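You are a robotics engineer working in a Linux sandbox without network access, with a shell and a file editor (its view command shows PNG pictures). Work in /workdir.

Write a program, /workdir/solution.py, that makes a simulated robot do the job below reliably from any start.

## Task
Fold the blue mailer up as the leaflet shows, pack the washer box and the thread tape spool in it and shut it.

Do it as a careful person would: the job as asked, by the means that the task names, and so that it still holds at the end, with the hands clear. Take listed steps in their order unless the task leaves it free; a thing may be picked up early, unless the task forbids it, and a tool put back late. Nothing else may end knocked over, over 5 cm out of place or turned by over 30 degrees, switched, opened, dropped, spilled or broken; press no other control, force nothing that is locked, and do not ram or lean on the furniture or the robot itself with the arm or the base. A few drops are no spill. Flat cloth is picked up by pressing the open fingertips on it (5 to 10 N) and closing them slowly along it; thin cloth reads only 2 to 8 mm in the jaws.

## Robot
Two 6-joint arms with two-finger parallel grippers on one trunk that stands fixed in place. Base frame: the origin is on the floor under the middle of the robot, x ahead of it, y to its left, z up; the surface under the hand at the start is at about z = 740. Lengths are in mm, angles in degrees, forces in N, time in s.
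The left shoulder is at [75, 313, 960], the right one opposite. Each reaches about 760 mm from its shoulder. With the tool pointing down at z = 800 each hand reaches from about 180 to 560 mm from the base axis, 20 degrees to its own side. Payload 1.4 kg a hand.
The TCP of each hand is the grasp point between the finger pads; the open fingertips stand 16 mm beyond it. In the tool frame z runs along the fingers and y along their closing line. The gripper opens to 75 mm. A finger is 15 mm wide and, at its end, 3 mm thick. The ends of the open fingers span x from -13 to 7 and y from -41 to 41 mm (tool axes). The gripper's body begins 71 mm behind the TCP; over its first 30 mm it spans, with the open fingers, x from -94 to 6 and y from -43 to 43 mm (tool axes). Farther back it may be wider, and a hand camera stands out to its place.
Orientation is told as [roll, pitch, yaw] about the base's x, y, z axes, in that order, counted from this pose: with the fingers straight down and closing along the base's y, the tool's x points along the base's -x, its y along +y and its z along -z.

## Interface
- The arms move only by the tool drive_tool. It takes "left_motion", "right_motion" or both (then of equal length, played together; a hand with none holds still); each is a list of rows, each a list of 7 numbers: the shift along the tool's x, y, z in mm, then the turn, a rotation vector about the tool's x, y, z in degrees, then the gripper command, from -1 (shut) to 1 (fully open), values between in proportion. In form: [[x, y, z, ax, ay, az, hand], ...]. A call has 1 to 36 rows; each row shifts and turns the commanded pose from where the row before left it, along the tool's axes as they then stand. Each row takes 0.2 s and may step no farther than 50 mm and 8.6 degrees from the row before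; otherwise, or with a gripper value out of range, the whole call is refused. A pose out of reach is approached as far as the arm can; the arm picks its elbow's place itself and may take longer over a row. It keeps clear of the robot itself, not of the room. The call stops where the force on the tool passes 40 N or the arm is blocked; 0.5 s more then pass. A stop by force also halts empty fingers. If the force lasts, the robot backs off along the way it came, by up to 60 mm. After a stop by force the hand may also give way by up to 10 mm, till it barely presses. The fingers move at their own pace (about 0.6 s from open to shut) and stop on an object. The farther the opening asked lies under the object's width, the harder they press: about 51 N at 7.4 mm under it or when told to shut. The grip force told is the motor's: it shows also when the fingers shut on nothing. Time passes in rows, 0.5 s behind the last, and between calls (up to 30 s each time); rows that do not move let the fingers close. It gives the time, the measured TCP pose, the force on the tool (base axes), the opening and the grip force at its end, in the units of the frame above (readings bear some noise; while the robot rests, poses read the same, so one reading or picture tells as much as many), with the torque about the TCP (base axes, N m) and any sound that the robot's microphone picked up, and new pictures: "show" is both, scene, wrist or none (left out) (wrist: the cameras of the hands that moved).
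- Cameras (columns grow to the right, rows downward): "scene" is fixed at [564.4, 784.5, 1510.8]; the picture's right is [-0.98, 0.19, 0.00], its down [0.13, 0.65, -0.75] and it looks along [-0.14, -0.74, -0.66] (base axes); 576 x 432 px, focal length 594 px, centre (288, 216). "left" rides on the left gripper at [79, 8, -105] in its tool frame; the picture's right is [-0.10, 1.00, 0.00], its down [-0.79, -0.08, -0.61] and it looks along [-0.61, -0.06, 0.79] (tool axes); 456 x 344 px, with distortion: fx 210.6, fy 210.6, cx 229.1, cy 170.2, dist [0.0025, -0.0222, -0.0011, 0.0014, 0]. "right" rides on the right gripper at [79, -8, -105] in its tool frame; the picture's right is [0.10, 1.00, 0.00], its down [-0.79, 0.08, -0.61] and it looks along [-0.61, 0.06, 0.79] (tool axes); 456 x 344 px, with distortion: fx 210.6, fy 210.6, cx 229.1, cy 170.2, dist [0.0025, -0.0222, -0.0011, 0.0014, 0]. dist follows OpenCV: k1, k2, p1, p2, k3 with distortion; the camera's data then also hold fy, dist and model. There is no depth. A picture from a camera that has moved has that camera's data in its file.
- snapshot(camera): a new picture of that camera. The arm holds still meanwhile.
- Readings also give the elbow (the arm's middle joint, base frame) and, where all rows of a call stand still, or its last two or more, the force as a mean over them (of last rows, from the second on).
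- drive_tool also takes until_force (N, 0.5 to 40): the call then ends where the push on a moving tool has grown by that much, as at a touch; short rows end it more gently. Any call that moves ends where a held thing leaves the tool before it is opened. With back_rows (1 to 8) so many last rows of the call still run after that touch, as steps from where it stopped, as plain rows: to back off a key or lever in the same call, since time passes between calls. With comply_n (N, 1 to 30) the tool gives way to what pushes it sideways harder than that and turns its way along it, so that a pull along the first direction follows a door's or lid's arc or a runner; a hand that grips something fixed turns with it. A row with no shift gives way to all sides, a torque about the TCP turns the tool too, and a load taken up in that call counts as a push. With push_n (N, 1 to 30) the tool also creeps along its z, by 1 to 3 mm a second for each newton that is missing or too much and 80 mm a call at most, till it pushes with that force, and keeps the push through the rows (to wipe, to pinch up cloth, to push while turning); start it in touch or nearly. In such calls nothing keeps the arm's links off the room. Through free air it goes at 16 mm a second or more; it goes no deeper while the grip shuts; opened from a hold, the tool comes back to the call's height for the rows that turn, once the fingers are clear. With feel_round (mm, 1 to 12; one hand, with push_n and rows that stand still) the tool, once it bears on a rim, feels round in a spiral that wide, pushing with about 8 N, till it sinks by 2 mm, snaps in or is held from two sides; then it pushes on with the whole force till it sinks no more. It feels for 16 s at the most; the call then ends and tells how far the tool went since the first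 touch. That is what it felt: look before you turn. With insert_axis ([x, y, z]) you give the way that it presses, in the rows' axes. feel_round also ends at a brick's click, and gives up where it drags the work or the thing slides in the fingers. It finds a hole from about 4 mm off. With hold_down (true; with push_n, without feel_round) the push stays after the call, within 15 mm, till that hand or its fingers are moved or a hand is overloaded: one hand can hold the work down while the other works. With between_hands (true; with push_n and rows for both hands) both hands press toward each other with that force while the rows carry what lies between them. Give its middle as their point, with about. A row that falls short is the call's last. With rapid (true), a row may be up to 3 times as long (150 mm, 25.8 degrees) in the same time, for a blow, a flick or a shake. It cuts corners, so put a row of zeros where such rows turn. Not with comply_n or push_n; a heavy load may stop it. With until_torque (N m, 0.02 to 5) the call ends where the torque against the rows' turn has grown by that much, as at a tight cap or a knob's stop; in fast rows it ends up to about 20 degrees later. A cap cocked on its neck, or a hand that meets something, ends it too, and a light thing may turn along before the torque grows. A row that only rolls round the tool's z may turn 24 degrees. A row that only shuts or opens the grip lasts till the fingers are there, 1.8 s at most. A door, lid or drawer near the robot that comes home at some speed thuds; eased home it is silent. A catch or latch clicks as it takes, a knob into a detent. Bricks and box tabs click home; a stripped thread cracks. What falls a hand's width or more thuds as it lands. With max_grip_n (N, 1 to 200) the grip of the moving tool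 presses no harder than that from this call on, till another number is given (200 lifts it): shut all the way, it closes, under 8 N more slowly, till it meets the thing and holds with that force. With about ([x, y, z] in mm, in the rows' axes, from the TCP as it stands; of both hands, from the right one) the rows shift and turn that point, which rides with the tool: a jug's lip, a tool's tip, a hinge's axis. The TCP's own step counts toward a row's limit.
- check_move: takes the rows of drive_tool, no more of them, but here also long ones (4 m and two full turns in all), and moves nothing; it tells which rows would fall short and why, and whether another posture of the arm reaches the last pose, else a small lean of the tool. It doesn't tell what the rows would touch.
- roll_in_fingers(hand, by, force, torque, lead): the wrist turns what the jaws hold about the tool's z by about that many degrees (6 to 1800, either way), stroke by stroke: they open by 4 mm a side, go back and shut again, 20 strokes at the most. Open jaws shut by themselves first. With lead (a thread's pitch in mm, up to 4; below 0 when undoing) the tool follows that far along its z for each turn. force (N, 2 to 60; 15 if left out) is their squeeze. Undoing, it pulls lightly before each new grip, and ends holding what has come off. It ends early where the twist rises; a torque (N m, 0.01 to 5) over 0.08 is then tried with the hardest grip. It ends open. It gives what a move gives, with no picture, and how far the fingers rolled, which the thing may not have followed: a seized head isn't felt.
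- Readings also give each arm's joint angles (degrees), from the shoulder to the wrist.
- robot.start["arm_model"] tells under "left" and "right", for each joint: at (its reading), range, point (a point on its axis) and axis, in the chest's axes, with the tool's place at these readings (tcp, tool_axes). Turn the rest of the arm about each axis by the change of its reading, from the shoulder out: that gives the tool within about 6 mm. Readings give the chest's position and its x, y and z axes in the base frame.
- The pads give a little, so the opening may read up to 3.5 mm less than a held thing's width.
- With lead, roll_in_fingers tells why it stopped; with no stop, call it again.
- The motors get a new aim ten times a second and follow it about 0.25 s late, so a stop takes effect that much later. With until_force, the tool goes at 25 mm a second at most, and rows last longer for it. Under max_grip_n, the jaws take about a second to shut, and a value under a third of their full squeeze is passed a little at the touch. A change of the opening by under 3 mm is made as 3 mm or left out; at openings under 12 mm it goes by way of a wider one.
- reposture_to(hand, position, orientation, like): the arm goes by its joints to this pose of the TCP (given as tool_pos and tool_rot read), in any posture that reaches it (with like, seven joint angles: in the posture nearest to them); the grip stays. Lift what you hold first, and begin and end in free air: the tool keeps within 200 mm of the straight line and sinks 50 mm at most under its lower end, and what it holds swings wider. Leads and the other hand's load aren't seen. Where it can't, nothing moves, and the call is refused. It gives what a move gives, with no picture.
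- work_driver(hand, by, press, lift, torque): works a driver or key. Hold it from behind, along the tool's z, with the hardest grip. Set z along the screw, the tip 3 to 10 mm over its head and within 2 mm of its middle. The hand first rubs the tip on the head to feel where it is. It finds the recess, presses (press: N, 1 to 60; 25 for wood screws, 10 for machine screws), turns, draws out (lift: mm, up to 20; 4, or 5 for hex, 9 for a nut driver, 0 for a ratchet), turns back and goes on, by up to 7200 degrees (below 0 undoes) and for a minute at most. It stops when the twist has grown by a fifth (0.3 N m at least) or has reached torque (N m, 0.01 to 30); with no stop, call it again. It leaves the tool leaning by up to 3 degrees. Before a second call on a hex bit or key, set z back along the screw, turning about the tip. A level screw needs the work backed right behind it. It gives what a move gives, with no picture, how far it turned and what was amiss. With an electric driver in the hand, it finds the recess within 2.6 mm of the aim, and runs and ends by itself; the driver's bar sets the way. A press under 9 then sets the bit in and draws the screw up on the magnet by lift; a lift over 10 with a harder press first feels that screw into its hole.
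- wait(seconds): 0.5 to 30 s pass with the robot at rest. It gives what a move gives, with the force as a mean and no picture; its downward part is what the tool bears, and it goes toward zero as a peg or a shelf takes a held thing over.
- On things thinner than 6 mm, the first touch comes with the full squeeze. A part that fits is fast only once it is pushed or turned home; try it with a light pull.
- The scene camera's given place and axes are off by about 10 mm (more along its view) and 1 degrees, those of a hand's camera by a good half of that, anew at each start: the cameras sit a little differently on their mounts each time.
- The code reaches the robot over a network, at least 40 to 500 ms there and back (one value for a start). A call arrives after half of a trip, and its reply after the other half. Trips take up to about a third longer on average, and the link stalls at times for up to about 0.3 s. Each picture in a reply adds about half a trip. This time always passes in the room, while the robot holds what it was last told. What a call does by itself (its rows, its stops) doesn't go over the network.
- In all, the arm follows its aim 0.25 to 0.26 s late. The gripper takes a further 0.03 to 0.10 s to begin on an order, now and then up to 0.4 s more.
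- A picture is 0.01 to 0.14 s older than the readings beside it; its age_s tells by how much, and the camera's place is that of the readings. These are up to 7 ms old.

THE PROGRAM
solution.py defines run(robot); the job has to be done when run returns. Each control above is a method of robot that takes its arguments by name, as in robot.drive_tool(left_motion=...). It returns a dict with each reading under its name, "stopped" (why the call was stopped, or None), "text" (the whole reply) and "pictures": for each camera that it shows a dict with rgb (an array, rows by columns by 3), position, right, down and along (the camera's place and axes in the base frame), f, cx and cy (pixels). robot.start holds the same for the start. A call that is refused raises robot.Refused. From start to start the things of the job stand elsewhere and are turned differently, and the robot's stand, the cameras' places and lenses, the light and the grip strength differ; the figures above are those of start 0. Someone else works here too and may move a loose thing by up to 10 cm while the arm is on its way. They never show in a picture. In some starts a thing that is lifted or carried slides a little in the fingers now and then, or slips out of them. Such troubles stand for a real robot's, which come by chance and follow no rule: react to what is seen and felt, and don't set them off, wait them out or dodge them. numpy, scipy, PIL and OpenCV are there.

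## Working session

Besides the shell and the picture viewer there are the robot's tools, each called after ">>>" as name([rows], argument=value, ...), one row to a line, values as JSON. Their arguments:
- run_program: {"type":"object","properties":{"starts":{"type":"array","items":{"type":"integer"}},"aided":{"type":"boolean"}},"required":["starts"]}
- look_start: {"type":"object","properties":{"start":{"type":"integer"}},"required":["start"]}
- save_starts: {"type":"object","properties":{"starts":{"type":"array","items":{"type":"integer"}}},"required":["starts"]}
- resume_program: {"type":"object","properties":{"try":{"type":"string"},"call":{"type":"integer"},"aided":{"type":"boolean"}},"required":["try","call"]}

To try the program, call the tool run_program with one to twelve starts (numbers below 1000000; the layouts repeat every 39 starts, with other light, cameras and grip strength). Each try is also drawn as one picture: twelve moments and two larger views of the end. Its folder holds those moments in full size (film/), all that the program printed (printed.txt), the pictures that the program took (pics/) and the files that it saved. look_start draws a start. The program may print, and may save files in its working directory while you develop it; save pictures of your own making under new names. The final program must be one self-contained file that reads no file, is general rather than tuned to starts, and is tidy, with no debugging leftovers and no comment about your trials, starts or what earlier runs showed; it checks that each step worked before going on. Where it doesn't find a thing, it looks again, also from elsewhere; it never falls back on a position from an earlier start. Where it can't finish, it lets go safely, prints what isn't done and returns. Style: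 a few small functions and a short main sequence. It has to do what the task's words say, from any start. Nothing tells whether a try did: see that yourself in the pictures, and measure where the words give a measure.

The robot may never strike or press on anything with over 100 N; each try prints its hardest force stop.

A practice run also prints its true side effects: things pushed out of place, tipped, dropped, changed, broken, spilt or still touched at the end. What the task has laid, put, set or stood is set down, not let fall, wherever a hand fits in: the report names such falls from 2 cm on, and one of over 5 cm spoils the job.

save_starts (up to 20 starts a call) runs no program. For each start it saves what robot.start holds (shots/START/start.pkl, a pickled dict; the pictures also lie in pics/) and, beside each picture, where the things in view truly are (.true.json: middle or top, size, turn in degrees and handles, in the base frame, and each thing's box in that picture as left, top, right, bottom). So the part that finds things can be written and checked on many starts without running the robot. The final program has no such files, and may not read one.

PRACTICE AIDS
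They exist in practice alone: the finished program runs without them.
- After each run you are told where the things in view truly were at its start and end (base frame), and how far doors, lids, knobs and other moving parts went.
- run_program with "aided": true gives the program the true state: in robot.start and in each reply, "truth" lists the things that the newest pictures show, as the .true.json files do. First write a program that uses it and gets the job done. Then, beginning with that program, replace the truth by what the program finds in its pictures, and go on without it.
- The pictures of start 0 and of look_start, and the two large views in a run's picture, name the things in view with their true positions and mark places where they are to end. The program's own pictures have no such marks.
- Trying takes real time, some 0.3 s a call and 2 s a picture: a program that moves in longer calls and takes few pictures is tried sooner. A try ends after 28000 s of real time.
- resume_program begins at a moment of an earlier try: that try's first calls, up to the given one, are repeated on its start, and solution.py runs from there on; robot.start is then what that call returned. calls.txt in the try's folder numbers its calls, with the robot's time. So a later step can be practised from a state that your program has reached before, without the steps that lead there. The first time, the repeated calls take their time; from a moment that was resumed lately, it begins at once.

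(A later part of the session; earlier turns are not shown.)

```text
truly, parts that move: blue mailer back wall turns from 90 (shut) to 0 (open) degrees: -0 at the start, -0 to 137.4 on the way, 91.1 at the end; blue mailer right back ear turns from 90 (shut) to 0 (open) degrees: 0 at the start, -3.6 to 153.9 on the way, 89.5 at the end; blue mailer lid turns from 90 (shut) to 0 (open) degrees: -0 at the start, -1.4 to 91.4 on the way, 91.4 at the end; blue mailer right lid wing turns from 90 (shut) to 0 (open) degrees: 0 at the start, -1.1 to 164.5 on the way, 96.8 at the end; blue mailer right outer wall turns from 90 (shut) to 0 (open) degrees: -0 at the start, -0.9 to 90.4 on the way, 89.5 at the end; blue mailer right wall top turns from 90 (shut) to 0 (open) degrees: 0 at the start, -0.3 to 99.1 on the way, 93 at the end; blue mailer left back ear turns from 90 (shut) to 0 (open) degrees: 0 at the start, -1.2 to 148.7 on the way, 89.5 at the end; blue mailer tuck flap turns from 90 (shut) to 0 (open) degrees: -0 at the start, -1.4 to 119.9 on the way, 88.1 at the end
The mailer is folded, packed and shut.

start 282: the program ran to its end; ended at 609 s after 212 calls; force stops 0; side effects: none; picture: runs/084_start282/film.png
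truly, at the start (base frame, mm): blue mailer middle [386.0, 10.0, 741.0], turned -135.0 degrees; washer box middle [566.0, 293.0, 749.0], turned -118.0 degrees; blue mailer inside top [389.0, 7.0, 743.0], turned -135.0 degrees; thread tape spool middle [629.0, 184.0, 748.0], turned 45.0 degrees; blue mailer right wall top middle [280.0, -96.0, 741.0], turned to 0.0 degrees (shut 90.0, open 0.0); blue mailer right outer wall middle [303.0, -73.0, 741.0], turned to -0.0 degrees (shut 90.0, open 0.0); blue mailer right inner wall middle [257.0, -118.0, 741.0], turned to 0.0 degrees (shut 90.0, open 0.0); blue mailer right front ear middle [251.0, -9.0, 741.0], turned to -0.0 degrees (shut 90.0, open 0.0); blue mailer left front ear middle [405.0, 145.0, 741.0], turned to -0.0 degrees (shut 90.0, open 0.0); blue mailer right back ear middle [367.0, -124.0, 741.0], turned to 0.0 degrees (shut 90.0, open 0.0); blue mailer front wall middle [327.0, 69.0, 741.0], turned to 0.0 degrees (shut 90.0, open 0.0); blue mailer back wall middle [445.0, -49.0, 741.0], turned to -0.0 degrees (shut 90.0, open 0.0); blue mailer left outer wall middle [469.0, 93.0, 741.0], turned to -0.0 degrees (shut 90.0, open 0.0); blue mailer left wall top middle [492.0, 116.0, 741.0], turned to 0.0 degrees (shut 90.0, open 0.0); blue mailer left inner wall middle [514.0, 139.0, 741.0], turned to 0.0 degrees (shut 90.0, open 0.0); blue mailer right lid wing middle [433.0, -176.0, 741.0], turned to 0.0 degrees (shut 90.0, open 0.0)
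truly, at the end (base frame, mm): blue mailer right wall top middle [379.0, -90.0, 799.0], turned to 93.1 degrees (shut 90.0, open 0.0); blue mailer left wall top middle [394.0, 80.0, 799.0], turned to 92.7 degrees (shut 90.0, open 0.0); blue mailer right outer wall middle [379.0, -93.0, 771.0], turned to 89.5 degrees (shut 90.0, open 0.0); blue mailer left outer wall middle [395.0, 83.0, 771.0], turned to 89.5 degrees (shut 90.0, open 0.0); blue mailer right inner wall middle [379.0, -86.0, 771.0], turned to 86.2 degrees (shut 90.0, open 0.0); blue mailer right lid wing middle [381.0, -80.0, 776.0], turned to 94.7 degrees (shut 90.0, open 0.0); blue mailer left inner wall middle [394.0, 76.0, 771.0], turned to 86.5 degrees (shut 90.0, open 0.0); blue mailer left lid wing middle [394.0, 70.0, 776.0], turned to 93.5 degrees (shut 90.0, open 0.0); blue mailer lid middle [387.0, -5.0, 797.0], turned to 91.3 degrees (shut 90.0, open 0.0); blue mailer front wall middle [333.0, 0.0, 770.0], turned to 89.2 degrees (shut 90.0, open 0.0); blue mailer back wall middle [440.0, -10.0, 771.0], turned to 91.2 degrees (shut 90.0, open 0.0); leaflet middle [696.0, -300.0, 873.0], turned -135.0 degrees
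truly, parts that move: blue mailer right wall top turns from 90 (shut) to 0 (open) degrees: 0 at the start, -0.2 to 98.6 on the way, 93.1 at the end; blue mailer right outer wall turns from 90 (shut) to 0 (open) degrees: -0 at the start, -0 to 90.5 on the way, 89.5 at the end; blue mailer right inner wall turns from 90 (shut) to 0 (open) degrees: 0 at the start, 0 to 99.9 on the way, 86.2 at the end; blue mailer right front ear turns from 90 (shut) to 0 (open) degrees: -0 at the start, -4.7 to 158.9 on the way, 89.5 at the end; blue mailer left front ear turns from 90 (shut) to 0 (open) degrees: -0 at the start, -4.7 to 144.4 on the way, 89.5 at the end; blue mailer right back ear turns from 90 (shut) to 0 (open) degrees: 0 at the start, -3.5 to 150.5 on the way, 89.5 at the end; blue mailer front wall turns from 90 (shut) to 0 (open) degrees: 0 at the start, 0 to 138.1 on the way, 89.2 at the end; blue mailer back wall turns from 90 (shut) to 0 (open) degrees: -0 at the start, -0 to 137.2 on the way, 91.2 at the end
The mailer is folded, packed and shut.

start 283: the program ran to its end; ended at 626 s after 236 calls; force stops 0; side effects: none; picture: runs/084_start283/film.png
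truly, at the start (base frame, mm): blue mailer middle [355.0, -5.0, 741.0], turned -106.0 degrees; washer box middle [520.0, 244.0, 749.0], turned 136.0 degrees; blue mailer inside top [359.0, -6.0, 743.0], turned -106.0 degrees; thread tape spool middle [595.0, 122.0, 748.0], turned 8.0 degrees; blue mailer right inner wall middle [304.0, -179.0, 741.0], turned to 0.0 degrees (shut 90.0, open 0.0); blue mailer right wall top middle [313.0, -149.0, 741.0], turned to 0.0 degrees (shut 90.0, open 0.0); leaflet middle [679.0, -282.0, 873.0], turned -128.0 degrees; blue mailer right back ear middle [403.0, -132.0, 741.0], turned to 0.0 degrees (shut 90.0, open 0.0); blue mailer right lid wing middle [485.0, -146.0, 741.0], turned to 0.0 degrees (shut 90.0, open 0.0); blue mailer right outer wall middle [322.0, -118.0, 741.0], turned to -0.0 degrees (shut 90.0, open 0.0); blue mailer left inner wall middle [406.0, 169.0, 741.0], turned to 0.0 degrees (shut 90.0, open 0.0); blue mailer left front ear middle [307.0, 122.0, 741.0], turned to -0.0 degrees (shut 90.0, open 0.0)
truly, at the end (base frame, mm): blue mailer right wall top middle [397.0, -57.0, 799.0], turned to 92.8 degrees (shut 90.0, open 0.0); blue mailer left wall top middle [408.0, 113.0, 799.0], turned to 92.4 degrees (shut 90.0, open 0.0); blue mailer right outer wall middle [397.0, -60.0, 771.0], turned to 89.5 degrees (shut 90.0, open 0.0); blue mailer right inner wall middle [397.0, -53.0, 771.0], turned to 86.4 degrees (shut 90.0, open 0.0); blue mailer right lid wing middle [398.0, -47.0, 776.0], turned to 94.5 degrees (shut 90.0, open 0.0); blue mailer left outer wall middle [409.0, 116.0, 771.0], turned to 89.5 degrees (shut 90.0, open 0.0); blue mailer left lid wing middle [409.0, 105.0, 776.0],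 turned to 90.2 degrees (shut 90.0, open 0.0); blue mailer left inner wall middle [408.0, 109.0, 771.0], turned to 86.9 degrees (shut 90.0, open 0.0); blue mailer lid middle [403.0, 28.0, 797.0], turned to 91.4 degrees (shut 90.0, open 0.0); blue mailer front wall middle [348.0, 32.0, 770.0], turned to 89.3 degrees (shut 90.0, open 0.0); blue mailer back wall middle [456.0, 24.0, 771.0], turned to 91.1 degrees (shut 90.0, open 0.0); leaflet middle [679.0, -282.0, 873.0], turned -128.0 degrees
truly, parts that move: blue mailer right inner wall turns from 90 (shut) to 0 (open) degrees: 0 at the start, 0 to 109.6 on the way, 86.4 at the end; blue mailer right wall top turns from 90 (shut) to 0 (open) degrees: 0 at the start, -0.1 to 99.2 on the way, 92.8 at the end; blue mailer right back ear turns from 90 (shut) to 0 (open) degrees: 0 at the start, -3.7 to 156.7 on the way, 89.5 at the end; blue mailer right lid wing turns from 90 (shut) to 0 (open) degrees: 0 at the start, -2.1 to 165.1 on the way, 94.5 at the end; blue mailer right outer wall turns from 90 (shut) to 0 (open) degrees: -0 at the start, -0 to 90.4 on the way, 89.5 at the end; blue mailer left inner wall turns from 90 (shut) to 0 (open) degrees: 0 at the start, 0 to 111.4 on the way, 86.9 at the end; blue mailer left front ear turns from 90 (shut) to 0 (open) degrees: -0 at the start, -4.2 to 154.4 on the way, 89.5 at the end; blue mailer left wall top turns from 90 (shut) to 0 (open) degrees: 0 at the start, 0 to 92.9 on the way, 92.4 at the end
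The mailer is folded, packed and shut.

start 284: the program ran to its end; ended at 671 s after 234 calls; force stops 0; side effects: none; picture: runs/084_start284/film.png
truly, at the start (base frame, mm): blue mailer middle [315.0, -202.0, 741.0], turned -135.0 degrees; washer box middle [522.0, 64.0, 749.0], turned 63.0 degrees; blue mailer inside top [318.0, -205.0, 743.0], turned -135.0 degrees; thread tape spool middle [559.0, -28.0, 748.0], turned 45.0 degrees; blue mailer back wall middle [374.0, -261.0, 741.0], turned to -0.0 degrees (shut 90.0, open 0.0); blue mailer front wall middle [257.0, -143.0, 741.0], turned to 0.0 degrees (shut 90.0, open 0.0); blue mailer right outer wall middle [232.0, -285.0, 741.0], turned to -0.0 degrees (shut 90.0, open 0.0); blue mailer right back ear middle [296.0, -336.0, 741.0], turned to 0.0 degrees (shut 90.0, open 0.0); blue mailer left outer wall middle [398.0, -119.0, 741.0], turned to -0.0 degrees (shut 90.0, open 0.0); blue mailer left back ear middle [449.0, -183.0, 741.0], turned to 0.0 degrees (shut 90.0, open 0.0); blue mailer right wall top middle [209.0, -308.0, 741.0], turned to 0.0 degrees (shut 90.0, open 0.0); blue mailer right front ear middle [180.0, -221.0, 741.0], turned to -0.0 degrees (shut 90.0, open 0.0); blue mailer lid middle [431.0, -318.0, 741.0], turned to -0.0 degrees (shut 90.0, open 0.0); blue mailer left front ear middle [334.0, -67.0, 741.0], turned to -0.0 degrees (shut 90.0, open 0.0); blue mailer left wall top middle [421.0, -96.0, 741.0], turned to 0.0 degrees (shut 90.0, open 0.0); blue mailer right lid wing middle [362.0, -388.0, 741.0], turned to 0.0 degrees (shut 90.0, open 0.0)
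truly, at the end (base frame, mm): blue mailer right wall top middle [386.0, -106.0, 799.0], turned to 92.8 degrees (shut 90.0, open 0.0); blue mailer left wall top middle [397.0, 64.0, 799.0], turned to 92.3 degrees (shut 90.0, open 0.0); blue mailer right outer wall middle [386.0, -109.0, 771.0], turned to 89.5 degrees (shut 90.0, open 0.0); blue mailer left outer wall middle [398.0, 67.0, 771.0], turned to 89.5 degrees (shut 90.0, open 0.0); blue mailer right inner wall middle [387.0, -102.0, 771.0], turned to 86.5 degrees (shut 90.0, open 0.0); blue mailer right lid wing middle [388.0, -96.0, 776.0], turned to 94.0 degrees (shut 90.0, open 0.0); blue mailer left inner wall middle [397.0, 60.0, 771.0], turned to 87.0 degrees (shut 90.0, open 0.0); blue mailer left lid wing middle [397.0, 54.0, 776.0], turned to 95.7 degrees (shut 90.0, open 0.0); blue mailer lid middle [392.0, -21.0, 797.0], turned to 91.4 degrees (shut 90.0, open 0.0); blue mailer front wall middle [338.0, -17.0, 770.0], turned to 89.3 degrees (shut 90.0, open 0.0); blue mailer back wall middle [445.0, -24.0, 771.0], turned to 91.1 degrees (shut 90.0, open 0.0); leaflet middle [625.0, -512.0, 873.0], turned -135.0 degrees
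truly, parts that move: blue mailer back wall turns from 90 (shut) to 0 (open) degrees: -0 at the start, -0 to 137.2 on the way, 91.1 at the end; blue mailer front wall turns from 90 (shut) to 0 (open) degrees: 0 at the start, 0 to 138.1 on the way, 89.3 at the end; blue mailer right outer wall turns from 90 (shut) to 0 (open) degrees: -0 at the start, -0 to 90.4 on the way, 89.5 at the end; blue mailer right back ear turns from 90 (shut) to 0 (open) degrees: 0 at the start, -3.6 to 154 on the way, 89.5 at the end; blue mailer left outer wall turns from 90 (shut) to 0 (open) degrees: -0 at the start, -0 to 90.4 on the way, 89.5 at the end; blue mailer left back ear turns from 90 (shut) to 0 (open) degrees: 0 at the start, -1.2 to 157.4 on the way, 89.5 at the end; blue mailer right wall top turns from 90 (shut) to 0 (open) degrees: 0 at the start, -0.1 to 99.2 on the way, 92.8 at the end; blue mailer right front ear turns from 90 (shut) to 0 (open) degrees: -0 at the start, -4.6 to 155.5 on the way, 89.5 at the end
The mailer is folded, packed and shut.

start 285: the program ran to its end; ended at 650 s after 229 calls; force stops 0; side effects: none; picture: runs/084_start285/film.png
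truly, at the start (base frame, mm): blue mailer middle [251.0, -128.0, 741.0], turned -139.0 degrees; washer box middle [430.0, 102.0, 749.0], turned -136.0 degrees; blue mailer inside top [254.0, -131.0, 743.0], turned -139.0 degrees; thread tape spool middle [528.0, 100.0, 748.0], turned 54.0 degrees; blue mailer back wall middle [306.0, -191.0, 741.0], turned to -0.0 degrees (shut 90.0, open 0.0); blue mailer left back ear middle [387.0, -118.0, 741.0], turned to 0.0 degrees (shut 90.0, open 0.0); blue mailer lid middle [359.0, -252.0, 741.0], turned to -0.0 degrees (shut 90.0, open 0.0); blue mailer left lid wing middle [434.0, -188.0, 741.0], turned to 0.0 degrees (shut 90.0, open 0.0); blue mailer left outer wall middle [340.0, -51.0, 741.0], turned to -0.0 degrees (shut 90.0, open 0.0); blue mailer tuck flap middle [410.0, -310.0, 741.0], turned to -0.0 degrees (shut 90.0, open 0.0); blue mailer left wall top middle [364.0, -29.0, 741.0], turned to 0.0 degrees (shut 90.0, open 0.0); blue mailer right lid wing middle [286.0, -317.0, 741.0], turned to 0.0 degrees (shut 90.0, open 0.0); blue mailer right back ear middle [223.0, -261.0, 741.0], turned to 0.0 degrees (shut 90.0, open 0.0); blue mailer left inner wall middle [388.0, -8.0, 741.0], turned to 0.0 degrees (shut 90.0, open 0.0); blue mailer right outer wall middle [163.0, -205.0, 741.0], turned to -0.0 degrees (shut 90.0, open 0.0); blue mailer front wall middle [197.0, -66.0, 741.0], turned to 0.0 degrees (shut 90.0, open 0.0)
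truly, at the end (base frame, mm): blue mailer left wall top middle [404.0, 90.0, 799.0], turned to 92.6 degrees (shut 90.0, open 0.0); blue mailer right wall top middle [390.0, -80.0, 799.0], turned to 93.0 degrees (shut 90.0, open 0.0); blue mailer left outer wall middle [405.0, 93.0, 771.0], turned to 89.5 degrees (shut 90.0, open 0.0); blue mailer right outer wall middle [389.0, -83.0, 771.0], turned to 89.5 degrees (shut 90.0, open 0.0); blue mailer left lid wing middle [404.0, 81.0, 776.0], turned to 92.3 degrees (shut 90.0, open 0.0); blue mailer left inner wall middle [404.0, 86.0, 771.0], turned to 86.6 degrees (shut 90.0, open 0.0); blue mailer right inner wall middle [390.0, -76.0, 771.0], turned to 86.3 degrees (shut 90.0, open 0.0); blue mailer right lid wing middle [391.0, -70.0, 776.0], turned to 94.6 degrees (shut 90.0, open 0.0); blue mailer lid middle [397.0, 5.0, 797.0], turned to 91.3 degrees (shut 90.0, open 0.0); blue mailer front wall middle [343.0, 10.0, 770.0], turned to 89.2 degrees (shut 90.0, open 0.0); blue mailer back wall middle [450.0, 0.0, 771.0], turned to 91.2 degrees (shut 90.0, open 0.0); leaflet middle [622.0, -420.0, 873.0], turned -135.0 degrees; yellow dish towel middle [727.0, -8.0, 769.0], its own corners [[770.0, -126.0, 746.0], [733.0, -24.0, 741.0], [706.0, 81.0, 741.0], [792.0, 14.0, 741.0]], 16% lying open
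truly, parts that move: blue mailer back wall turns from 90 (shut) to 0 (open) degrees: -0 at the start, -0 to 137.6 on the way, 91.2 at the end; blue mailer left back ear turns from 90 (shut) to 0 (open) degrees: 0 at the start, -1.2 to 151.4 on the way, 89.5 at the end; blue mailer lid turns from 90 (shut) to 0 (open) degrees: -0 at the start, -1.4 to 91.4 on the way, 91.3 at the end; blue mailer left lid wing turns from 90 (shut) to 0 (open) degrees: 0 at the start, 0 to 159.4 on the way, 92.3 at the end; blue mailer left outer wall turns from 90 (shut) to 0 (open) degrees: -0 at the start, -0 to 90.4 on the way, 89.5 at the end; blue mailer tuck flap turns from 90 (shut) to 0 (open) degrees: -0 at the start, -1.3 to 123 on the way, 88.2 at the end; blue mailer left wall top turns from 90 (shut) to 0 (open) degrees: 0 at the start, -0.2 to 94.2 on the way, 92.6 at the end; blue mailer right lid wing turns from 90 (shut) to 0 (open) degrees: 0 at the start, -1.8 to 160.9 on the way, 94.6 at the end
The mailer is folded, packed and shut.

start 286: the program ran to its end; ended at 693 s after 247 calls; force stops 0; side effects: none; picture: runs/084_start286/film.png
truly, at the start (base frame, mm): blue mailer middle [313.0, -136.0, 741.0], turned -72.0 degrees; washer box middle [462.0, 164.0, 749.0], turned -13.0 degrees; blue mailer inside top [317.0, -135.0, 743.0], turned -72.0 degrees; thread tape spool middle [561.0, 83.0, 748.0], turned 40.0 degrees; blue mailer front wall middle [235.0, -162.0, 741.0], turned to 0.0 degrees (shut 90.0, open 0.0); blue mailer right outer wall middle [350.0, -248.0, 741.0], turned to -0.0 degrees (shut 90.0, open 0.0); blue mailer right front ear middle [270.0, -265.0, 741.0], turned to -0.0 degrees (shut 90.0, open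 0.0); blue mailer back wall middle [392.0, -110.0, 741.0], turned to -0.0 degrees (shut 90.0, open 0.0); blue mailer right wall top middle [360.0, -279.0, 741.0], turned to 0.0 degrees (shut 90.0, open 0.0); blue mailer left front ear middle [201.0, -59.0, 741.0], turned to -0.0 degrees (shut 90.0, open 0.0); blue mailer left outer wall middle [276.0, -25.0, 741.0], turned to -0.0 degrees (shut 90.0, open 0.0); blue mailer right back ear middle [425.0, -214.0, 741.0], turned to 0.0 degrees (shut 90.0, open 0.0); blue mailer right inner wall middle [371.0, -309.0, 741.0], turned to 0.0 degrees (shut 90.0, open 0.0); blue mailer left back ear middle [356.0, -8.0, 741.0], turned to 0.0 degrees (shut 90.0, open 0.0); blue mailer left wall top middle [266.0, 6.0, 741.0], turned to 0.0 degrees (shut 90.0, open 0.0); blue mailer lid middle [469.0, -84.0, 741.0], turned to -0.0 degrees (shut 90.0, open 0.0)
truly, at the end (base frame, mm): blue mailer right wall top middle [389.0, -62.0, 799.0], turned to 92.9 degrees (shut 90.0, open 0.0); blue mailer left wall top middle [390.0, 108.0, 799.0], turned to 92.4 degrees (shut 90.0, open 0.0); blue mailer right outer wall middle [389.0, -66.0, 771.0], turned to 89.5 degrees (shut 90.0, open 0.0); blue mailer left outer wall middle [390.0, 111.0, 771.0], turned to 89.5 degrees (shut 90.0, open 0.0); blue mailer right inner wall middle [389.0, -59.0, 771.0], turned to 86.4 degrees (shut 90.0, open 0.0); blue mailer right lid wing middle [389.0, -53.0, 776.0], turned to 94.2 degrees (shut 90.0, open 0.0); blue mailer left lid wing middle [390.0, 99.0, 776.0], turned to 92.7 degrees (shut 90.0, open 0.0); blue mailer left inner wall middle [390.0, 104.0, 771.0], turned to 86.8 degrees (shut 90.0, open 0.0); blue mailer lid middle [390.0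, 23.0, 797.0], turned to 91.2 degrees (shut 90.0, open 0.0); blue mailer front wall middle [335.0, 23.0, 770.0], turned to 89.2 degrees (shut 90.0, open 0.0); blue mailer back wall middle [443.0, 23.0, 771.0], turned to 91.3 degrees (shut 90.0, open 0.0); leaflet middle [612.0, -363.0, 873.0], turned -151.0 degrees; yellow dish towel middle [727.0, -8.0, 769.0], its own corners [[770.0, -126.0, 746.0], [733.0, -24.0, 741.0], [706.0, 81.0, 741.0], [792.0, 14.0, 741.0]], 16% lying open
truly, parts that move: blue mailer front wall turns from 90 (shut) to 0 (open) degrees: 0 at the start, 0 to 137.9 on the way, 89.2 at the end; blue mailer right outer wall turns from 90 (shut) to 0 (open) degrees: -0 at the start, -0 to 90.4 on the way, 89.5 at the end; blue mailer right front ear turns from 90 (shut) to 0 (open) degrees: -0 at the start, -4.4 to 153.1 on the way, 89.5 at the end; blue mailer back wall turns from 90 (shut) to 0 (open) degrees: -0 at the start, -0 to 137.5 on the way, 91.3 at the end; blue mailer right wall top turns from 90 (shut) to 0 (open) degrees: 0 at the start, -0.2 to 99.2 on the way, 92.9 at the end; blue mailer left front ear turns from 90 (shut) to 0 (open) degrees: -0 at the start, -4.4 to 150 on the way, 89.5 at the end; blue mailer left outer wall turns from 90 (shut) to 0 (open) degrees: -0 at the start, -0 to 90.4 on the way, 89.5 at the end; blue mailer right back ear turns from 90 (shut) to 0 (open) degrees: 0 at the start, -3.7 to 155.3 on the way, 89.5 at the end
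The mailer is folded, packed and shut.

start 287: the program ran to its end; ended at 707 s after 250 calls; force stops 0; side effects: none; picture: runs/084_start287/film.png
truly, at the start (base frame, mm): blue mailer middle [286.0, -195.0, 741.0], turned -156.0 degrees; washer box middle [489.0, 172.0, 749.0], turned 140.0 degrees; blue mailer inside top [287.0, -199.0, 743.0], turned -156.0 degrees; thread tape spool middle [529.0, 52.0, 748.0], turned 54.0 degrees; blue mailer back wall middle [320.0, -271.0, 741.0], turned to -0.0 degrees (shut 90.0, open 0.0); blue mailer left back ear middle [418.0, -226.0, 741.0], turned to 0.0 degrees (shut 90.0, open 0.0); blue mailer left outer wall middle [393.0, -147.0, 741.0], turned to -0.0 degrees (shut 90.0, open 0.0); blue mailer lid middle [352.0, -345.0, 741.0], turned to -0.0 degrees (shut 90.0, open 0.0); blue mailer front wall middle [252.0, -119.0, 741.0], turned to 0.0 degrees (shut 90.0, open 0.0); blue mailer right back ear middle [220.0, -314.0, 741.0], turned to 0.0 degrees (shut 90.0, open 0.0); blue mailer left wall top middle [423.0, -134.0, 741.0], turned to 0.0 degrees (shut 90.0, open 0.0); blue mailer left lid wing middle [442.0, -306.0, 741.0], turned to 0.0 degrees (shut 90.0, open 0.0); blue mailer right outer wall middle [178.0, -243.0, 741.0], turned to -0.0 degrees (shut 90.0, open 0.0); blue mailer left front ear middle [352.0, -76.0, 741.0], turned to -0.0 degrees (shut 90.0, open 0.0); blue mailer left inner wall middle [452.0, -122.0, 741.0], turned to 0.0 degrees (shut 90.0, open 0.0); blue mailer right lid wing middle [263.0, -386.0, 741.0], turned to 0.0 degrees (shut 90.0, open 0.0)
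truly, at the end (base frame, mm): blue mailer right wall top middle [399.0, -88.0, 799.0], turned to 92.8 degrees (shut 90.0, open 0.0); blue mailer left wall top middle [403.0, 83.0, 799.0], turned to 92.3 degrees (shut 90.0, open 0.0); blue mailer right outer wall middle [399.0, -91.0, 771.0], turned to 89.5 degrees (shut 90.0, open 0.0); blue mailer right lid wing middle [400.0, -79.0, 776.0], turned to 91.7 degrees (shut 90.0, open 0.0); blue mailer left outer wall middle [403.0, 86.0, 771.0], turned to 89.5 degrees (shut 90.0, open 0.0); blue mailer right inner wall middle [399.0, -84.0, 771.0], turned to 86.5 degrees (shut 90.0, open 0.0); blue mailer left inner wall middle [403.0, 79.0, 771.0], turned to 87.0 degrees (shut 90.0, open 0.0); blue mailer left lid wing middle [404.0, 73.0, 776.0], turned to 93.5 degrees (shut 90.0, open 0.0); blue mailer lid middle [402.0, -3.0, 797.0], turned to 91.3 degrees (shut 90.0, open 0.0); blue mailer front wall middle [347.0, -1.0, 770.0], turned to 89.2 degrees (shut 90.0, open 0.0); blue mailer back wall middle [455.0, -4.0, 771.0], turned to 91.2 degrees (shut 90.0, open 0.0); leaflet middle [681.0, -428.0, 873.0], turned -131.0 degrees; yellow dish towel middle [727.0, -8.0, 769.0], its own corners [[770.0, -126.0, 746.0], [733.0, -24.0, 741.0], [706.0, 81.0, 741.0], [792.0, 14.0, 741.0]], 16% lying open
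truly, parts that move: blue mailer back wall turns from 90 (shut) to 0 (open) degrees: -0 at the start, -0 to 137.3 on the way, 91.2 at the end; blue mailer left back ear turns from 90 (shut) to 0 (open) degrees: 0 at the start, -1.2 to 152.1 on the way, 89.5 at the end; blue mailer left outer wall turns from 90 (shut) to 0 (open) degrees: -0 at the start, -0 to 90.4 on the way, 89.5 at the end; blue mailer lid turns from 90 (shut) to 0 (open) degrees: -0 at the start, -1.6 to 91.4 on the way, 91.3 at the end; blue mailer front wall turns from 90 (shut) to 0 (open) degrees: 0 at the start, 0 to 137.9 on the way, 89.2 at the end; blue mailer right back ear turns from 90 (shut) to 0 (open) degrees: 0 at the start, -3.6 to 153.7 on the way, 89.5 at the end; blue mailer left wall top turns from 90 (shut) to 0 (open) degrees: 0 at the start, -0.6 to 94.2 on the way, 92.3 at the end; blue mailer left lid wing turns from 90 (shut) to 0 (open) degrees: 0 at the start, -1 to 159.3 on the way, 93.5 at the end
The mailer is folded, packed and shut.

start 288: the program ran to its end; ended at 707 s after 227 calls; force stops 0; side effects: none; picture: runs/084_start288/film.png
truly, at the start (base frame, mm): blue mailer middle [342.0, -252.0, 741.0], turned -100.0 degrees; washer box middle [477.0, 71.0, 749.0], turned 105.0 degrees; blue mailer inside top [346.0, -253.0, 743.0], turned -100.0 degrees; thread tape spool middle [543.0, 7.0, 748.0], turned 38.0 degrees; blue mailer front wall middle [261.0, -237.0, 741.0], turned to 0.0 degrees (shut 90.0, open 0.0); blue mailer right front ear middle [242.0, -344.0, 741.0], turned to -0.0 degrees (shut 90.0, open 0.0); blue mailer right outer wall middle [321.0, -368.0, 741.0], turned to -0.0 degrees (shut 90.0, open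 0.0); blue mailer right wall top middle [315.0, -400.0, 741.0], turned to 0.0 degrees (shut 90.0, open 0.0); blue mailer back wall middle [424.0, -267.0, 741.0], turned to -0.0 degrees (shut 90.0, open 0.0); blue mailer left front ear middle [282.0, -131.0, 741.0], turned to -0.0 degrees (shut 90.0, open 0.0); blue mailer right inner wall middle [309.0, -431.0, 741.0], turned to 0.0 degrees (shut 90.0, open 0.0); blue mailer right back ear middle [403.0, -374.0, 741.0], turned to 0.0 degrees (shut 90.0, open 0.0); blue mailer left outer wall middle [364.0, -137.0, 741.0], turned to -0.0 degrees (shut 90.0, open 0.0); blue mailer left wall top middle [369.0, -105.0, 741.0], turned to 0.0 degrees (shut 90.0, open 0.0); blue mailer left back ear middle [442.0, -160.0, 741.0], turned to 0.0 degrees (shut 90.0, open 0.0); blue mailer lid middle [504.0, -282.0, 741.0], turned to -0.0 degrees (shut 90.0, open 0.0)
truly, at the end (base frame, mm): blue mailer right wall top middle [400.0, -81.0, 799.0], turned to 92.9 degrees (shut 90.0, open 0.0); blue mailer left wall top middle [411.0, 89.0, 799.0], turned to 92.7 degrees (shut 90.0, open 0.0); blue mailer left outer wall middle [411.0, 93.0, 771.0], turned to 89.5 degrees (shut 90.0, open 0.0); blue mailer right outer wall middle [400.0, -84.0, 771.0], turned to 89.5 degrees (shut 90.0, open 0.0); blue mailer left inner wall middle [411.0, 85.0, 771.0], turned to 86.6 degrees (shut 90.0, open 0.0); blue mailer left lid wing middle [411.0, 80.0, 776.0], turned to 93.2 degrees (shut 90.0, open 0.0); blue mailer right inner wall middle [400.0, -77.0, 771.0], turned to 86.4 degrees (shut 90.0, open 0.0); blue mailer right lid wing middle [402.0, -71.0, 776.0], turned to 95.0 degrees (shut 90.0, open 0.0); blue mailer lid middle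 [406.0, 4.0, 797.0], turned to 91.4 degrees (shut 90.0, open 0.0); blue mailer front wall middle [351.0, 8.0, 770.0], turned to 89.3 degrees (shut 90.0, open 0.0); blue mailer back wall middle [459.0, 1.0, 771.0], turned to 91.2 degrees (shut 90.0, open 0.0); leaflet middle [655.0, -454.0, 873.0], turned -148.0 degrees; yellow dish towel middle [762.0, -114.0, 769.0], its own corners [[805.0, -232.0, 746.0], [768.0, -130.0, 741.0], [741.0, -24.0, 741.0], [828.0, -92.0, 741.0]], 16% lying open
truly, parts that move: blue mailer front wall turns from 90 (shut) to 0 (open) degrees: 0 at the start, 0 to 137.7 on the way, 89.3 at the end; blue mailer right front ear turns from 90 (shut) to 0 (open) degrees: -0 at the start, -4.1 to 152.6 on the way, 89.5 at the end; blue mailer right outer wall turns from 90 (shut) to 0 (open) degrees: -0 at the start, -1.1 to 90.4 on the way, 89.5 at the end; blue mailer right wall top turns from 90 (shut) to 0 (open) degrees: 0 at the start, -0.3 to 97.9 on the way, 92.9 at the end; blue mailer back wall turns from 90 (shut) to 0 (open) degrees: -0 at the start, -0 to 137.5 on the way, 91.2 at the end; blue mailer left front ear turns from 90 (shut) to 0 (open) degrees: -0 at the start, -4.1 to 144.3 on the way, 89.5 at the end; blue mailer right inner wall turns from 90 (shut) to 0 (open) degrees: 0 at the start, 0 to 108.8 on the way, 86.4 at the end; blue mailer right back ear turns from 90 (shut) to 0 (open) degrees: 0 at the start, -3.7 to 154.3 on the way, 89.5 at the end
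The mailer is folded, packed and shut.

start 289: the program ran to its end; ended at 686 s after 228 calls; force stops 0; side effects: none; picture: runs/084_start289/film.png
truly, at the start (base frame, mm): blue mailer middle [313.0, -158.0, 741.0], turned -143.0 degrees; washer box middle [473.0, 117.0, 749.0], turned -73.0 degrees; blue mailer inside top [316.0, -161.0, 743.0], turned -143.0 degrees; thread tape spool middle [598.0, 27.0, 748.0], turned 34.0 degrees; blue mailer back wall middle [363.0, -225.0, 741.0], turned to -0.0 degrees (shut 90.0, open 0.0); blue mailer right back ear middle [275.0, -289.0, 741.0], turned to 0.0 degrees (shut 90.0, open 0.0); blue mailer lid middle [412.0, -290.0, 741.0], turned to -0.0 degrees (shut 90.0, open 0.0); blue mailer right outer wall middle [219.0, -229.0, 741.0], turned to -0.0 degrees (shut 90.0, open 0.0); blue mailer left back ear middle [449.0, -158.0, 741.0], turned to 0.0 degrees (shut 90.0, open 0.0); blue mailer front wall middle [263.0, -92.0, 741.0], turned to 0.0 degrees (shut 90.0, open 0.0); blue mailer left outer wall middle [407.0, -88.0, 741.0], turned to -0.0 degrees (shut 90.0, open 0.0); blue mailer right lid wing middle [334.0, -349.0, 741.0], turned to 0.0 degrees (shut 90.0, open 0.0); blue mailer right wall top middle [193.0, -248.0, 741.0], turned to 0.0 degrees (shut 90.0, open 0.0); blue mailer left lid wing middle [491.0, -231.0, 741.0], turned to 0.0 degrees (shut 90.0, open 0.0); blue mailer right front ear middle [177.0, -158.0, 741.0], turned to -0.0 degrees (shut 90.0, open 0.0); blue mailer left wall top middle [433.0, -68.0, 741.0], turned to 0.0 degrees (shut 90.0, open 0.0)
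truly, at the end (base frame, mm): blue mailer left wall top middle [394.0, 98.0, 799.0], turned to 92.4 degrees (shut 90.0, open 0.0); blue mailer right wall top middle [389.0, -73.0, 799.0], turned to 92.8 degrees (shut 90.0, open 0.0); blue mailer left outer wall middle [394.0, 101.0, 771.0], turned to 89.5 degrees (shut 90.0, open 0.0); blue mailer left inner wall middle [394.0, 94.0, 771.0], turned to 86.8 degrees (shut 90.0, open 0.0); blue mailer left lid wing middle [395.0, 88.0, 776.0], turned to 93.8 degrees (shut 90.0, open 0.0); blue mailer right outer wall middle [389.0, -76.0, 771.0], turned to 89.5 degrees (shut 90.0, open 0.0); blue mailer right inner wall middle [389.0, -69.0, 771.0], turned to 86.5 degrees (shut 90.0, open 0.0); blue mailer right lid wing middle [390.0, -63.0, 776.0], turned to 94.7 degrees (shut 90.0, open 0.0); blue mailer lid middle [392.0, 13.0, 797.0], turned to 91.5 degrees (shut 90.0, open 0.0); blue mailer front wall middle [337.0, 14.0, 770.0], turned to 89.4 degrees (shut 90.0, open 0.0); blue mailer back wall middle [445.0, 11.0, 771.0], turned to 91.1 degrees (shut 90.0, open 0.0); leaflet middle [651.0, -377.0, 873.0], turned -129.0 degrees
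truly, parts that move: blue mailer back wall turns from 90 (shut) to 0 (open) degrees: -0 at the start, -0 to 137.3 on the way, 91.1 at the end; blue mailer right back ear turns from 90 (shut) to 0 (open) degrees: 0 at the start, -3.6 to 155 on the way, 89.5 at the end; blue mailer lid turns from 90 (shut) to 0 (open) degrees: -0 at the start, -1.4 to 91.5 on the way, 91.5 at the end; blue mailer right outer wall turns from 90 (shut) to 0 (open) degrees: -0 at the start, -0 to 90.5 on the way, 89.5 at the end; blue mailer left back ear turns from 90 (shut) to 0 (open) degrees: 0 at the start, -1.2 to 150.2 on the way, 89.5 at the end; blue mailer front wall turns from 90 (shut) to 0 (open) degrees: 0 at the start, 0 to 137.8 on the way, 89.4 at the end; blue mailer left outer wall turns from 90 (shut) to 0 (open) degrees: -0 at the start, -0 to 90.4 on the way, 89.5 at the end; blue mailer right lid wing turns from 90 (shut) to 0 (open) degrees: 0 at the start, -1.1 to 161.7 on the way, 94.7 at the end
The mailer is folded, packed and shut.

start 290: the program ran to its end; ended at 663 s after 231 calls; force stops 0; side effects: none; picture: runs/084_start290/film.png
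truly, at the start (base frame, mm): blue mailer middle [330.0, -77.0, 741.0], turned -124.0 degrees; washer box middle [499.0, 156.0, 749.0], turned -113.0 degrees; blue mailer inside top [333.0, -79.0, 743.0], turned -124.0 degrees; thread tape spool middle [537.0, 76.0, 748.0], turned 18.0 degrees; blue mailer left front ear middle [323.0, 59.0, 741.0], turned to -0.0 degrees (shut 90.0, open 0.0); blue mailer front wall middle [261.0, -31.0, 741.0], turned to 0.0 degrees (shut 90.0, open 0.0); blue mailer right front ear middle [201.0, -122.0, 741.0], turned to -0.0 degrees (shut 90.0, open 0.0); blue mailer right outer wall middle [264.0, -175.0, 741.0], turned to -0.0 degrees (shut 90.0, open 0.0); blue mailer left inner wall middle [431.0, 74.0, 741.0], turned to 0.0 degrees (shut 90.0, open 0.0); blue mailer right wall top middle [246.0, -201.0, 741.0], turned to 0.0 degrees (shut 90.0, open 0.0); blue mailer left wall top middle [413.0, 47.0, 741.0], turned to 0.0 degrees (shut 90.0, open 0.0); blue mailer left outer wall middle [395.0, 20.0, 741.0], turned to -0.0 degrees (shut 90.0, open 0.0); blue mailer right inner wall middle [228.0, -228.0, 741.0], turned to 0.0 degrees (shut 90.0, open 0.0); blue mailer back wall middle [399.0, -124.0, 741.0], turned to -0.0 degrees (shut 90.0, open 0.0); blue mailer right back ear middle [337.0, -213.0, 741.0], turned to 0.0 degrees (shut 90.0, open 0.0); blue mailer left back ear middle [458.0, -33.0, 741.0], turned to 0.0 degrees (shut 90.0, open 0.0)
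truly, at the end (base frame, mm): blue mailer left wall top middle [392.0, 84.0, 799.0], turned to 93.1 degrees (shut 90.0, open 0.0); blue mailer right wall top middle [363.0, -84.0, 799.0], turned to 92.8 degrees (shut 90.0, open 0.0); blue mailer left outer wall middle [393.0, 87.0, 771.0], turned to 89.5 degrees (shut 90.0, open 0.0); blue mailer left inner wall middle [392.0, 80.0, 771.0], turned to 86.2 degrees (shut 90.0, open 0.0); blue mailer left lid wing middle [391.0, 75.0, 776.0], turned to 93.3 degrees (shut 90.0, open 0.0); blue mailer right outer wall middle [363.0, -87.0, 771.0], turned to 89.5 degrees (shut 90.0, open 0.0); blue mailer right inner wall middle [364.0, -80.0, 771.0], turned to 86.5 degrees (shut 90.0, open 0.0); blue mailer right lid wing middle [366.0, -75.0, 776.0], turned to 92.5 degrees (shut 90.0, open 0.0); blue mailer lid middle [378.0, 0.0, 797.0], turned to 91.4 degrees (shut 90.0, open 0.0); blue mailer front wall middle [324.0, 9.0, 770.0], turned to 89.3 degrees (shut 90.0, open 0.0); blue mailer back wall middle [430.0, -9.0, 771.0], turned to 91.1 degrees (shut 90.0, open 0.0); leaflet middle [684.0, -330.0, 873.0], turned -138.0 degrees
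truly, parts that move: blue mailer left front ear turns from 90 (shut) to 0 (open) degrees: -0 at the start, -4.1 to 147.8 on the way, 89.5 at the end; blue mailer front wall turns from 90 (shut) to 0 (open) degrees: 0 at the start, 0 to 137.8 on the way, 89.3 at the end; blue mailer right front ear turns from 90 (shut) to 0 (open) degrees: -0 at the start, -4.1 to 153.3 on the way, 89.5 at the end; blue mailer right outer wall turns from 90 (shut) to 0 (open) degrees: -0 at the start, -0 to 90.4 on the way, 89.5 at the end; blue mailer left inner wall turns from 90 (shut) to 0 (open) degrees: 0 at the start, -0.1 to 110 on the way, 86.2 at the end; blue mailer right wall top turns from 90 (shut) to 0 (open) degrees: 0 at the start, -0.1 to 99.2 on the way, 92.8 at the end; blue mailer left wall top turns from 90 (shut) to 0 (open) degrees: 0 at the start, -0.2 to 95 on the way, 93.1 at the end; blue mailer left outer wall turns from 90 (shut) to 0 (open) degrees: -0 at the start, -0 to 90.4 on the way, 89.5 at the end
The mailer is folded, packed and shut.
```

```bash
cd /workdir; cp solution.py tmp/solution_084.py; ls runs/084_start279 runs/084_start279/film; ls runs/084_start279/pics | tail -70 | tr '\n' ' '; grep -n "max_grip_n\|snapshot" runs/084_start279/calls.txt | tail -50 | cut -c1-140
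```

```text
runs/084_start279:
calls.txt
film
film.png
pics
printed.txt
solution.py

runs/084_start279/film:
00_0s.png
01_27s.png
02_53s.png
03_77s.png
04_117s.png
05_158s.png
06_222s.png
07_292s.png
08_374s.png
09_474s.png
10_593s.png
11_716s.png
189_right.json 189_right.png 190_left.json 190_left.png 193_left.json 193_left.png 195_left.json 195_left.png 200_right.json 200_right.png 201_left.json 201_left.png 206_right.json 206_right.png 207_left.json 207_left.png 211_left.json 211_left.png 213_left.json 213_left.png 217_right.json 217_right.png 218_left.json 218_left.png 223_right.json 223_right.png 224_left.json 224_left.png 227_right.json 227_right.png 235_right.json 235_right.png 248_right.json 248_right.png 250_right.json 250_right.png 251_left.json 251_left.png 254_left.json 254_left.png 262_left.json 262_left.png 264_right.json 264_right.png 265_left.json 265_left.png 268_right.json 268_right.png 269_left.json 269_left.png 271_right.json 271_right.png 272_left.json 272_left.png 275_right.json 275_right.png 276_left.json 276_left.png 278_right.json 278_right.png 279_left.json 279_left.png 281_right.json 281_right.png 282_left.json 282_left.png 289_right.json 289_right.png 290_left.json 290_left.png 85:85 232.3 s snapshot
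86:86 233.0 s snapshot
91:91 264.0 s snapshot
92:92 264.7 s snapshot
94:94 273.5 s snapshot
98:98 292.5 s snapshot
102:102 312.8 s snapshot
104:104 319.5 s snapshot
105:105 320.1 s snapshot
107:107 328.6 s snapshot
111:111 347.8 s snapshot
115:115 367.4 s snapshot
133:133 429.7 s snapshot
134:134 430.4 s snapshot
136:136 438.5 s snapshot
152:152 487.8 s snapshot
153:153 488.5 s snapshot
156:156 495.9 s snapshot
158:158 498.3 s snapshot
162:162 507.6 s snapshot
163:163 508.3 s snapshot
168:168 521.5 s snapshot
169:169 522.1 s snapshot
172:172 528.1 s snapshot
174:174 530.4 s snapshot
178:178 539.7 s snapshot
179:179 540.3 s snapshot
184:184 552.9 s snapshot
185:185 553.6 s snapshot
187:187 562.8 s snapshot
195:195 585.5 s snapshot
207:207 609.8 s snapshot
209:209 617.9 s snapshot
210:210 618.6 s snapshot
212:212 627.9 s snapshot
220:220 650.8 s snapshot
222:222 658.8 s snapshot
223:223 659.5 s snapshot
225:225 668.4 s snapshot
226:226 669.1 s snapshot
228:228 672.5 s snapshot
229:229 673.2 s snapshot
232:232 678.1 s snapshot
233:233 678.8 s snapshot
235:235 682.1 s snapshot
236:236 682.7 s snapshot
238:238 686.7 s snapshot
239:239 687.4 s snapshot
245:245 712.5 s snapshot
246:246 713.2 s snapshot
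```

View /workdir/runs/084_start279/film.png

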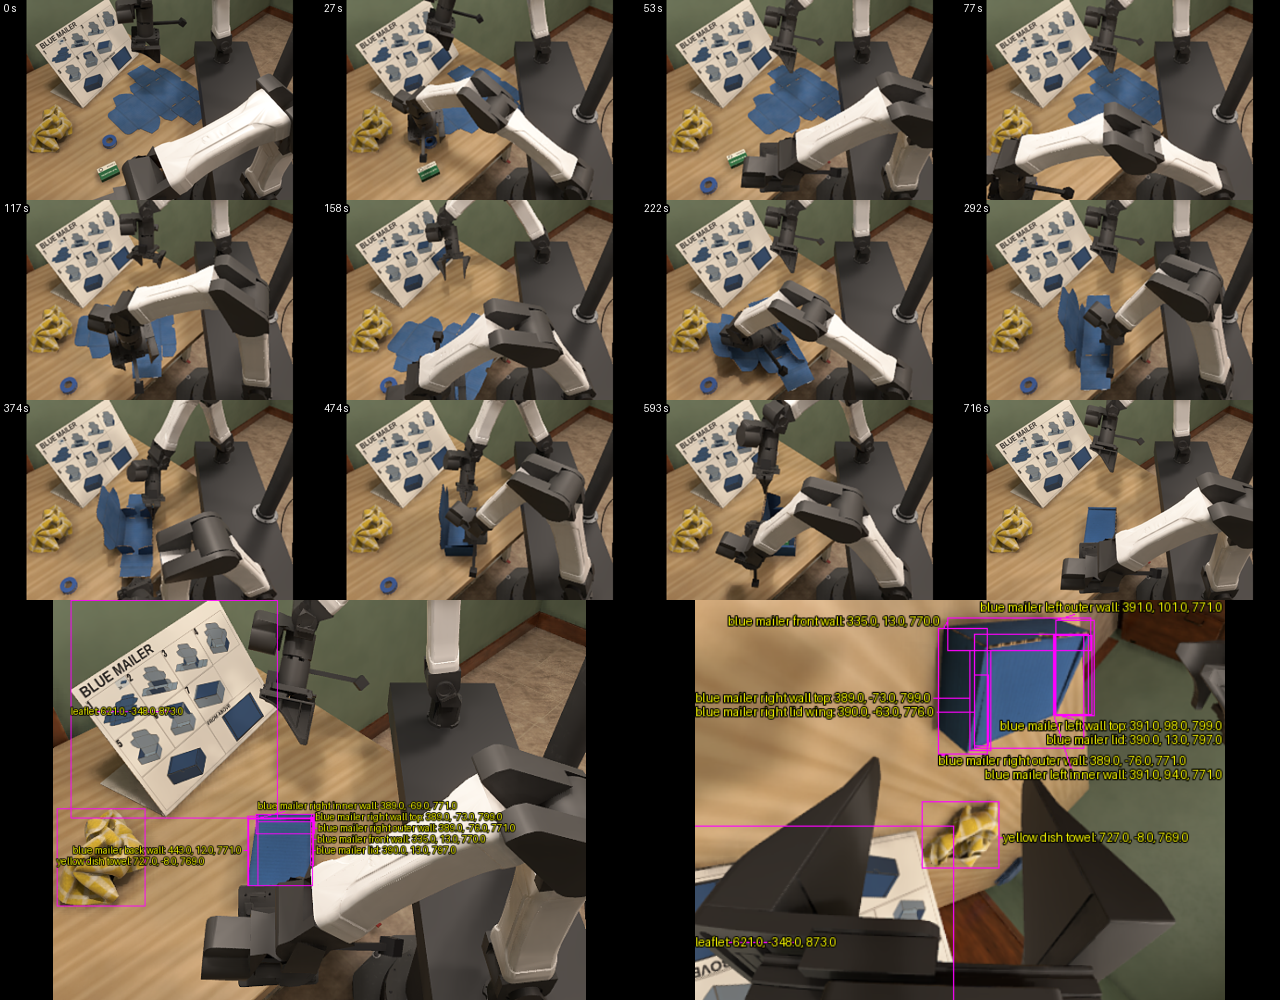

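```bash
cd /workdir; cat > src/t60.py <<'E'
import sys,glob,cv2,numpy as np
rows=[]
for d in sorted(glob.glob('/workdir/runs/%s_*'%sys.argv[1])):
    fs=sorted(glob.glob(d+'/pics/*.png'))
    fs=[f for f in fs if 'scene' not in f]
    ims=[]
    for k in map(int,sys.argv[2:]):
        im=cv2.imread(fs[k])[0:200,90:400]; im=np.uint8(255*(im/255)**.7)
        cv2.putText(im,d[-3:]+' '+fs[k].split('/')[-1][:-4],(3,14),0,.45,(0,255,255),1); ims.append(im)
    rows.append(np.hstack(ims))
while len(rows)%2: rows.append(rows[0]*0)
cv2.imwrite('/workdir/tmp/a.png',np.vstack([np.hstack(rows[i:i+2]) for i in range(0,len(rows),2)]))
E
python3 src/t60.py 084 -14 -13
```

```text
(no output)
```

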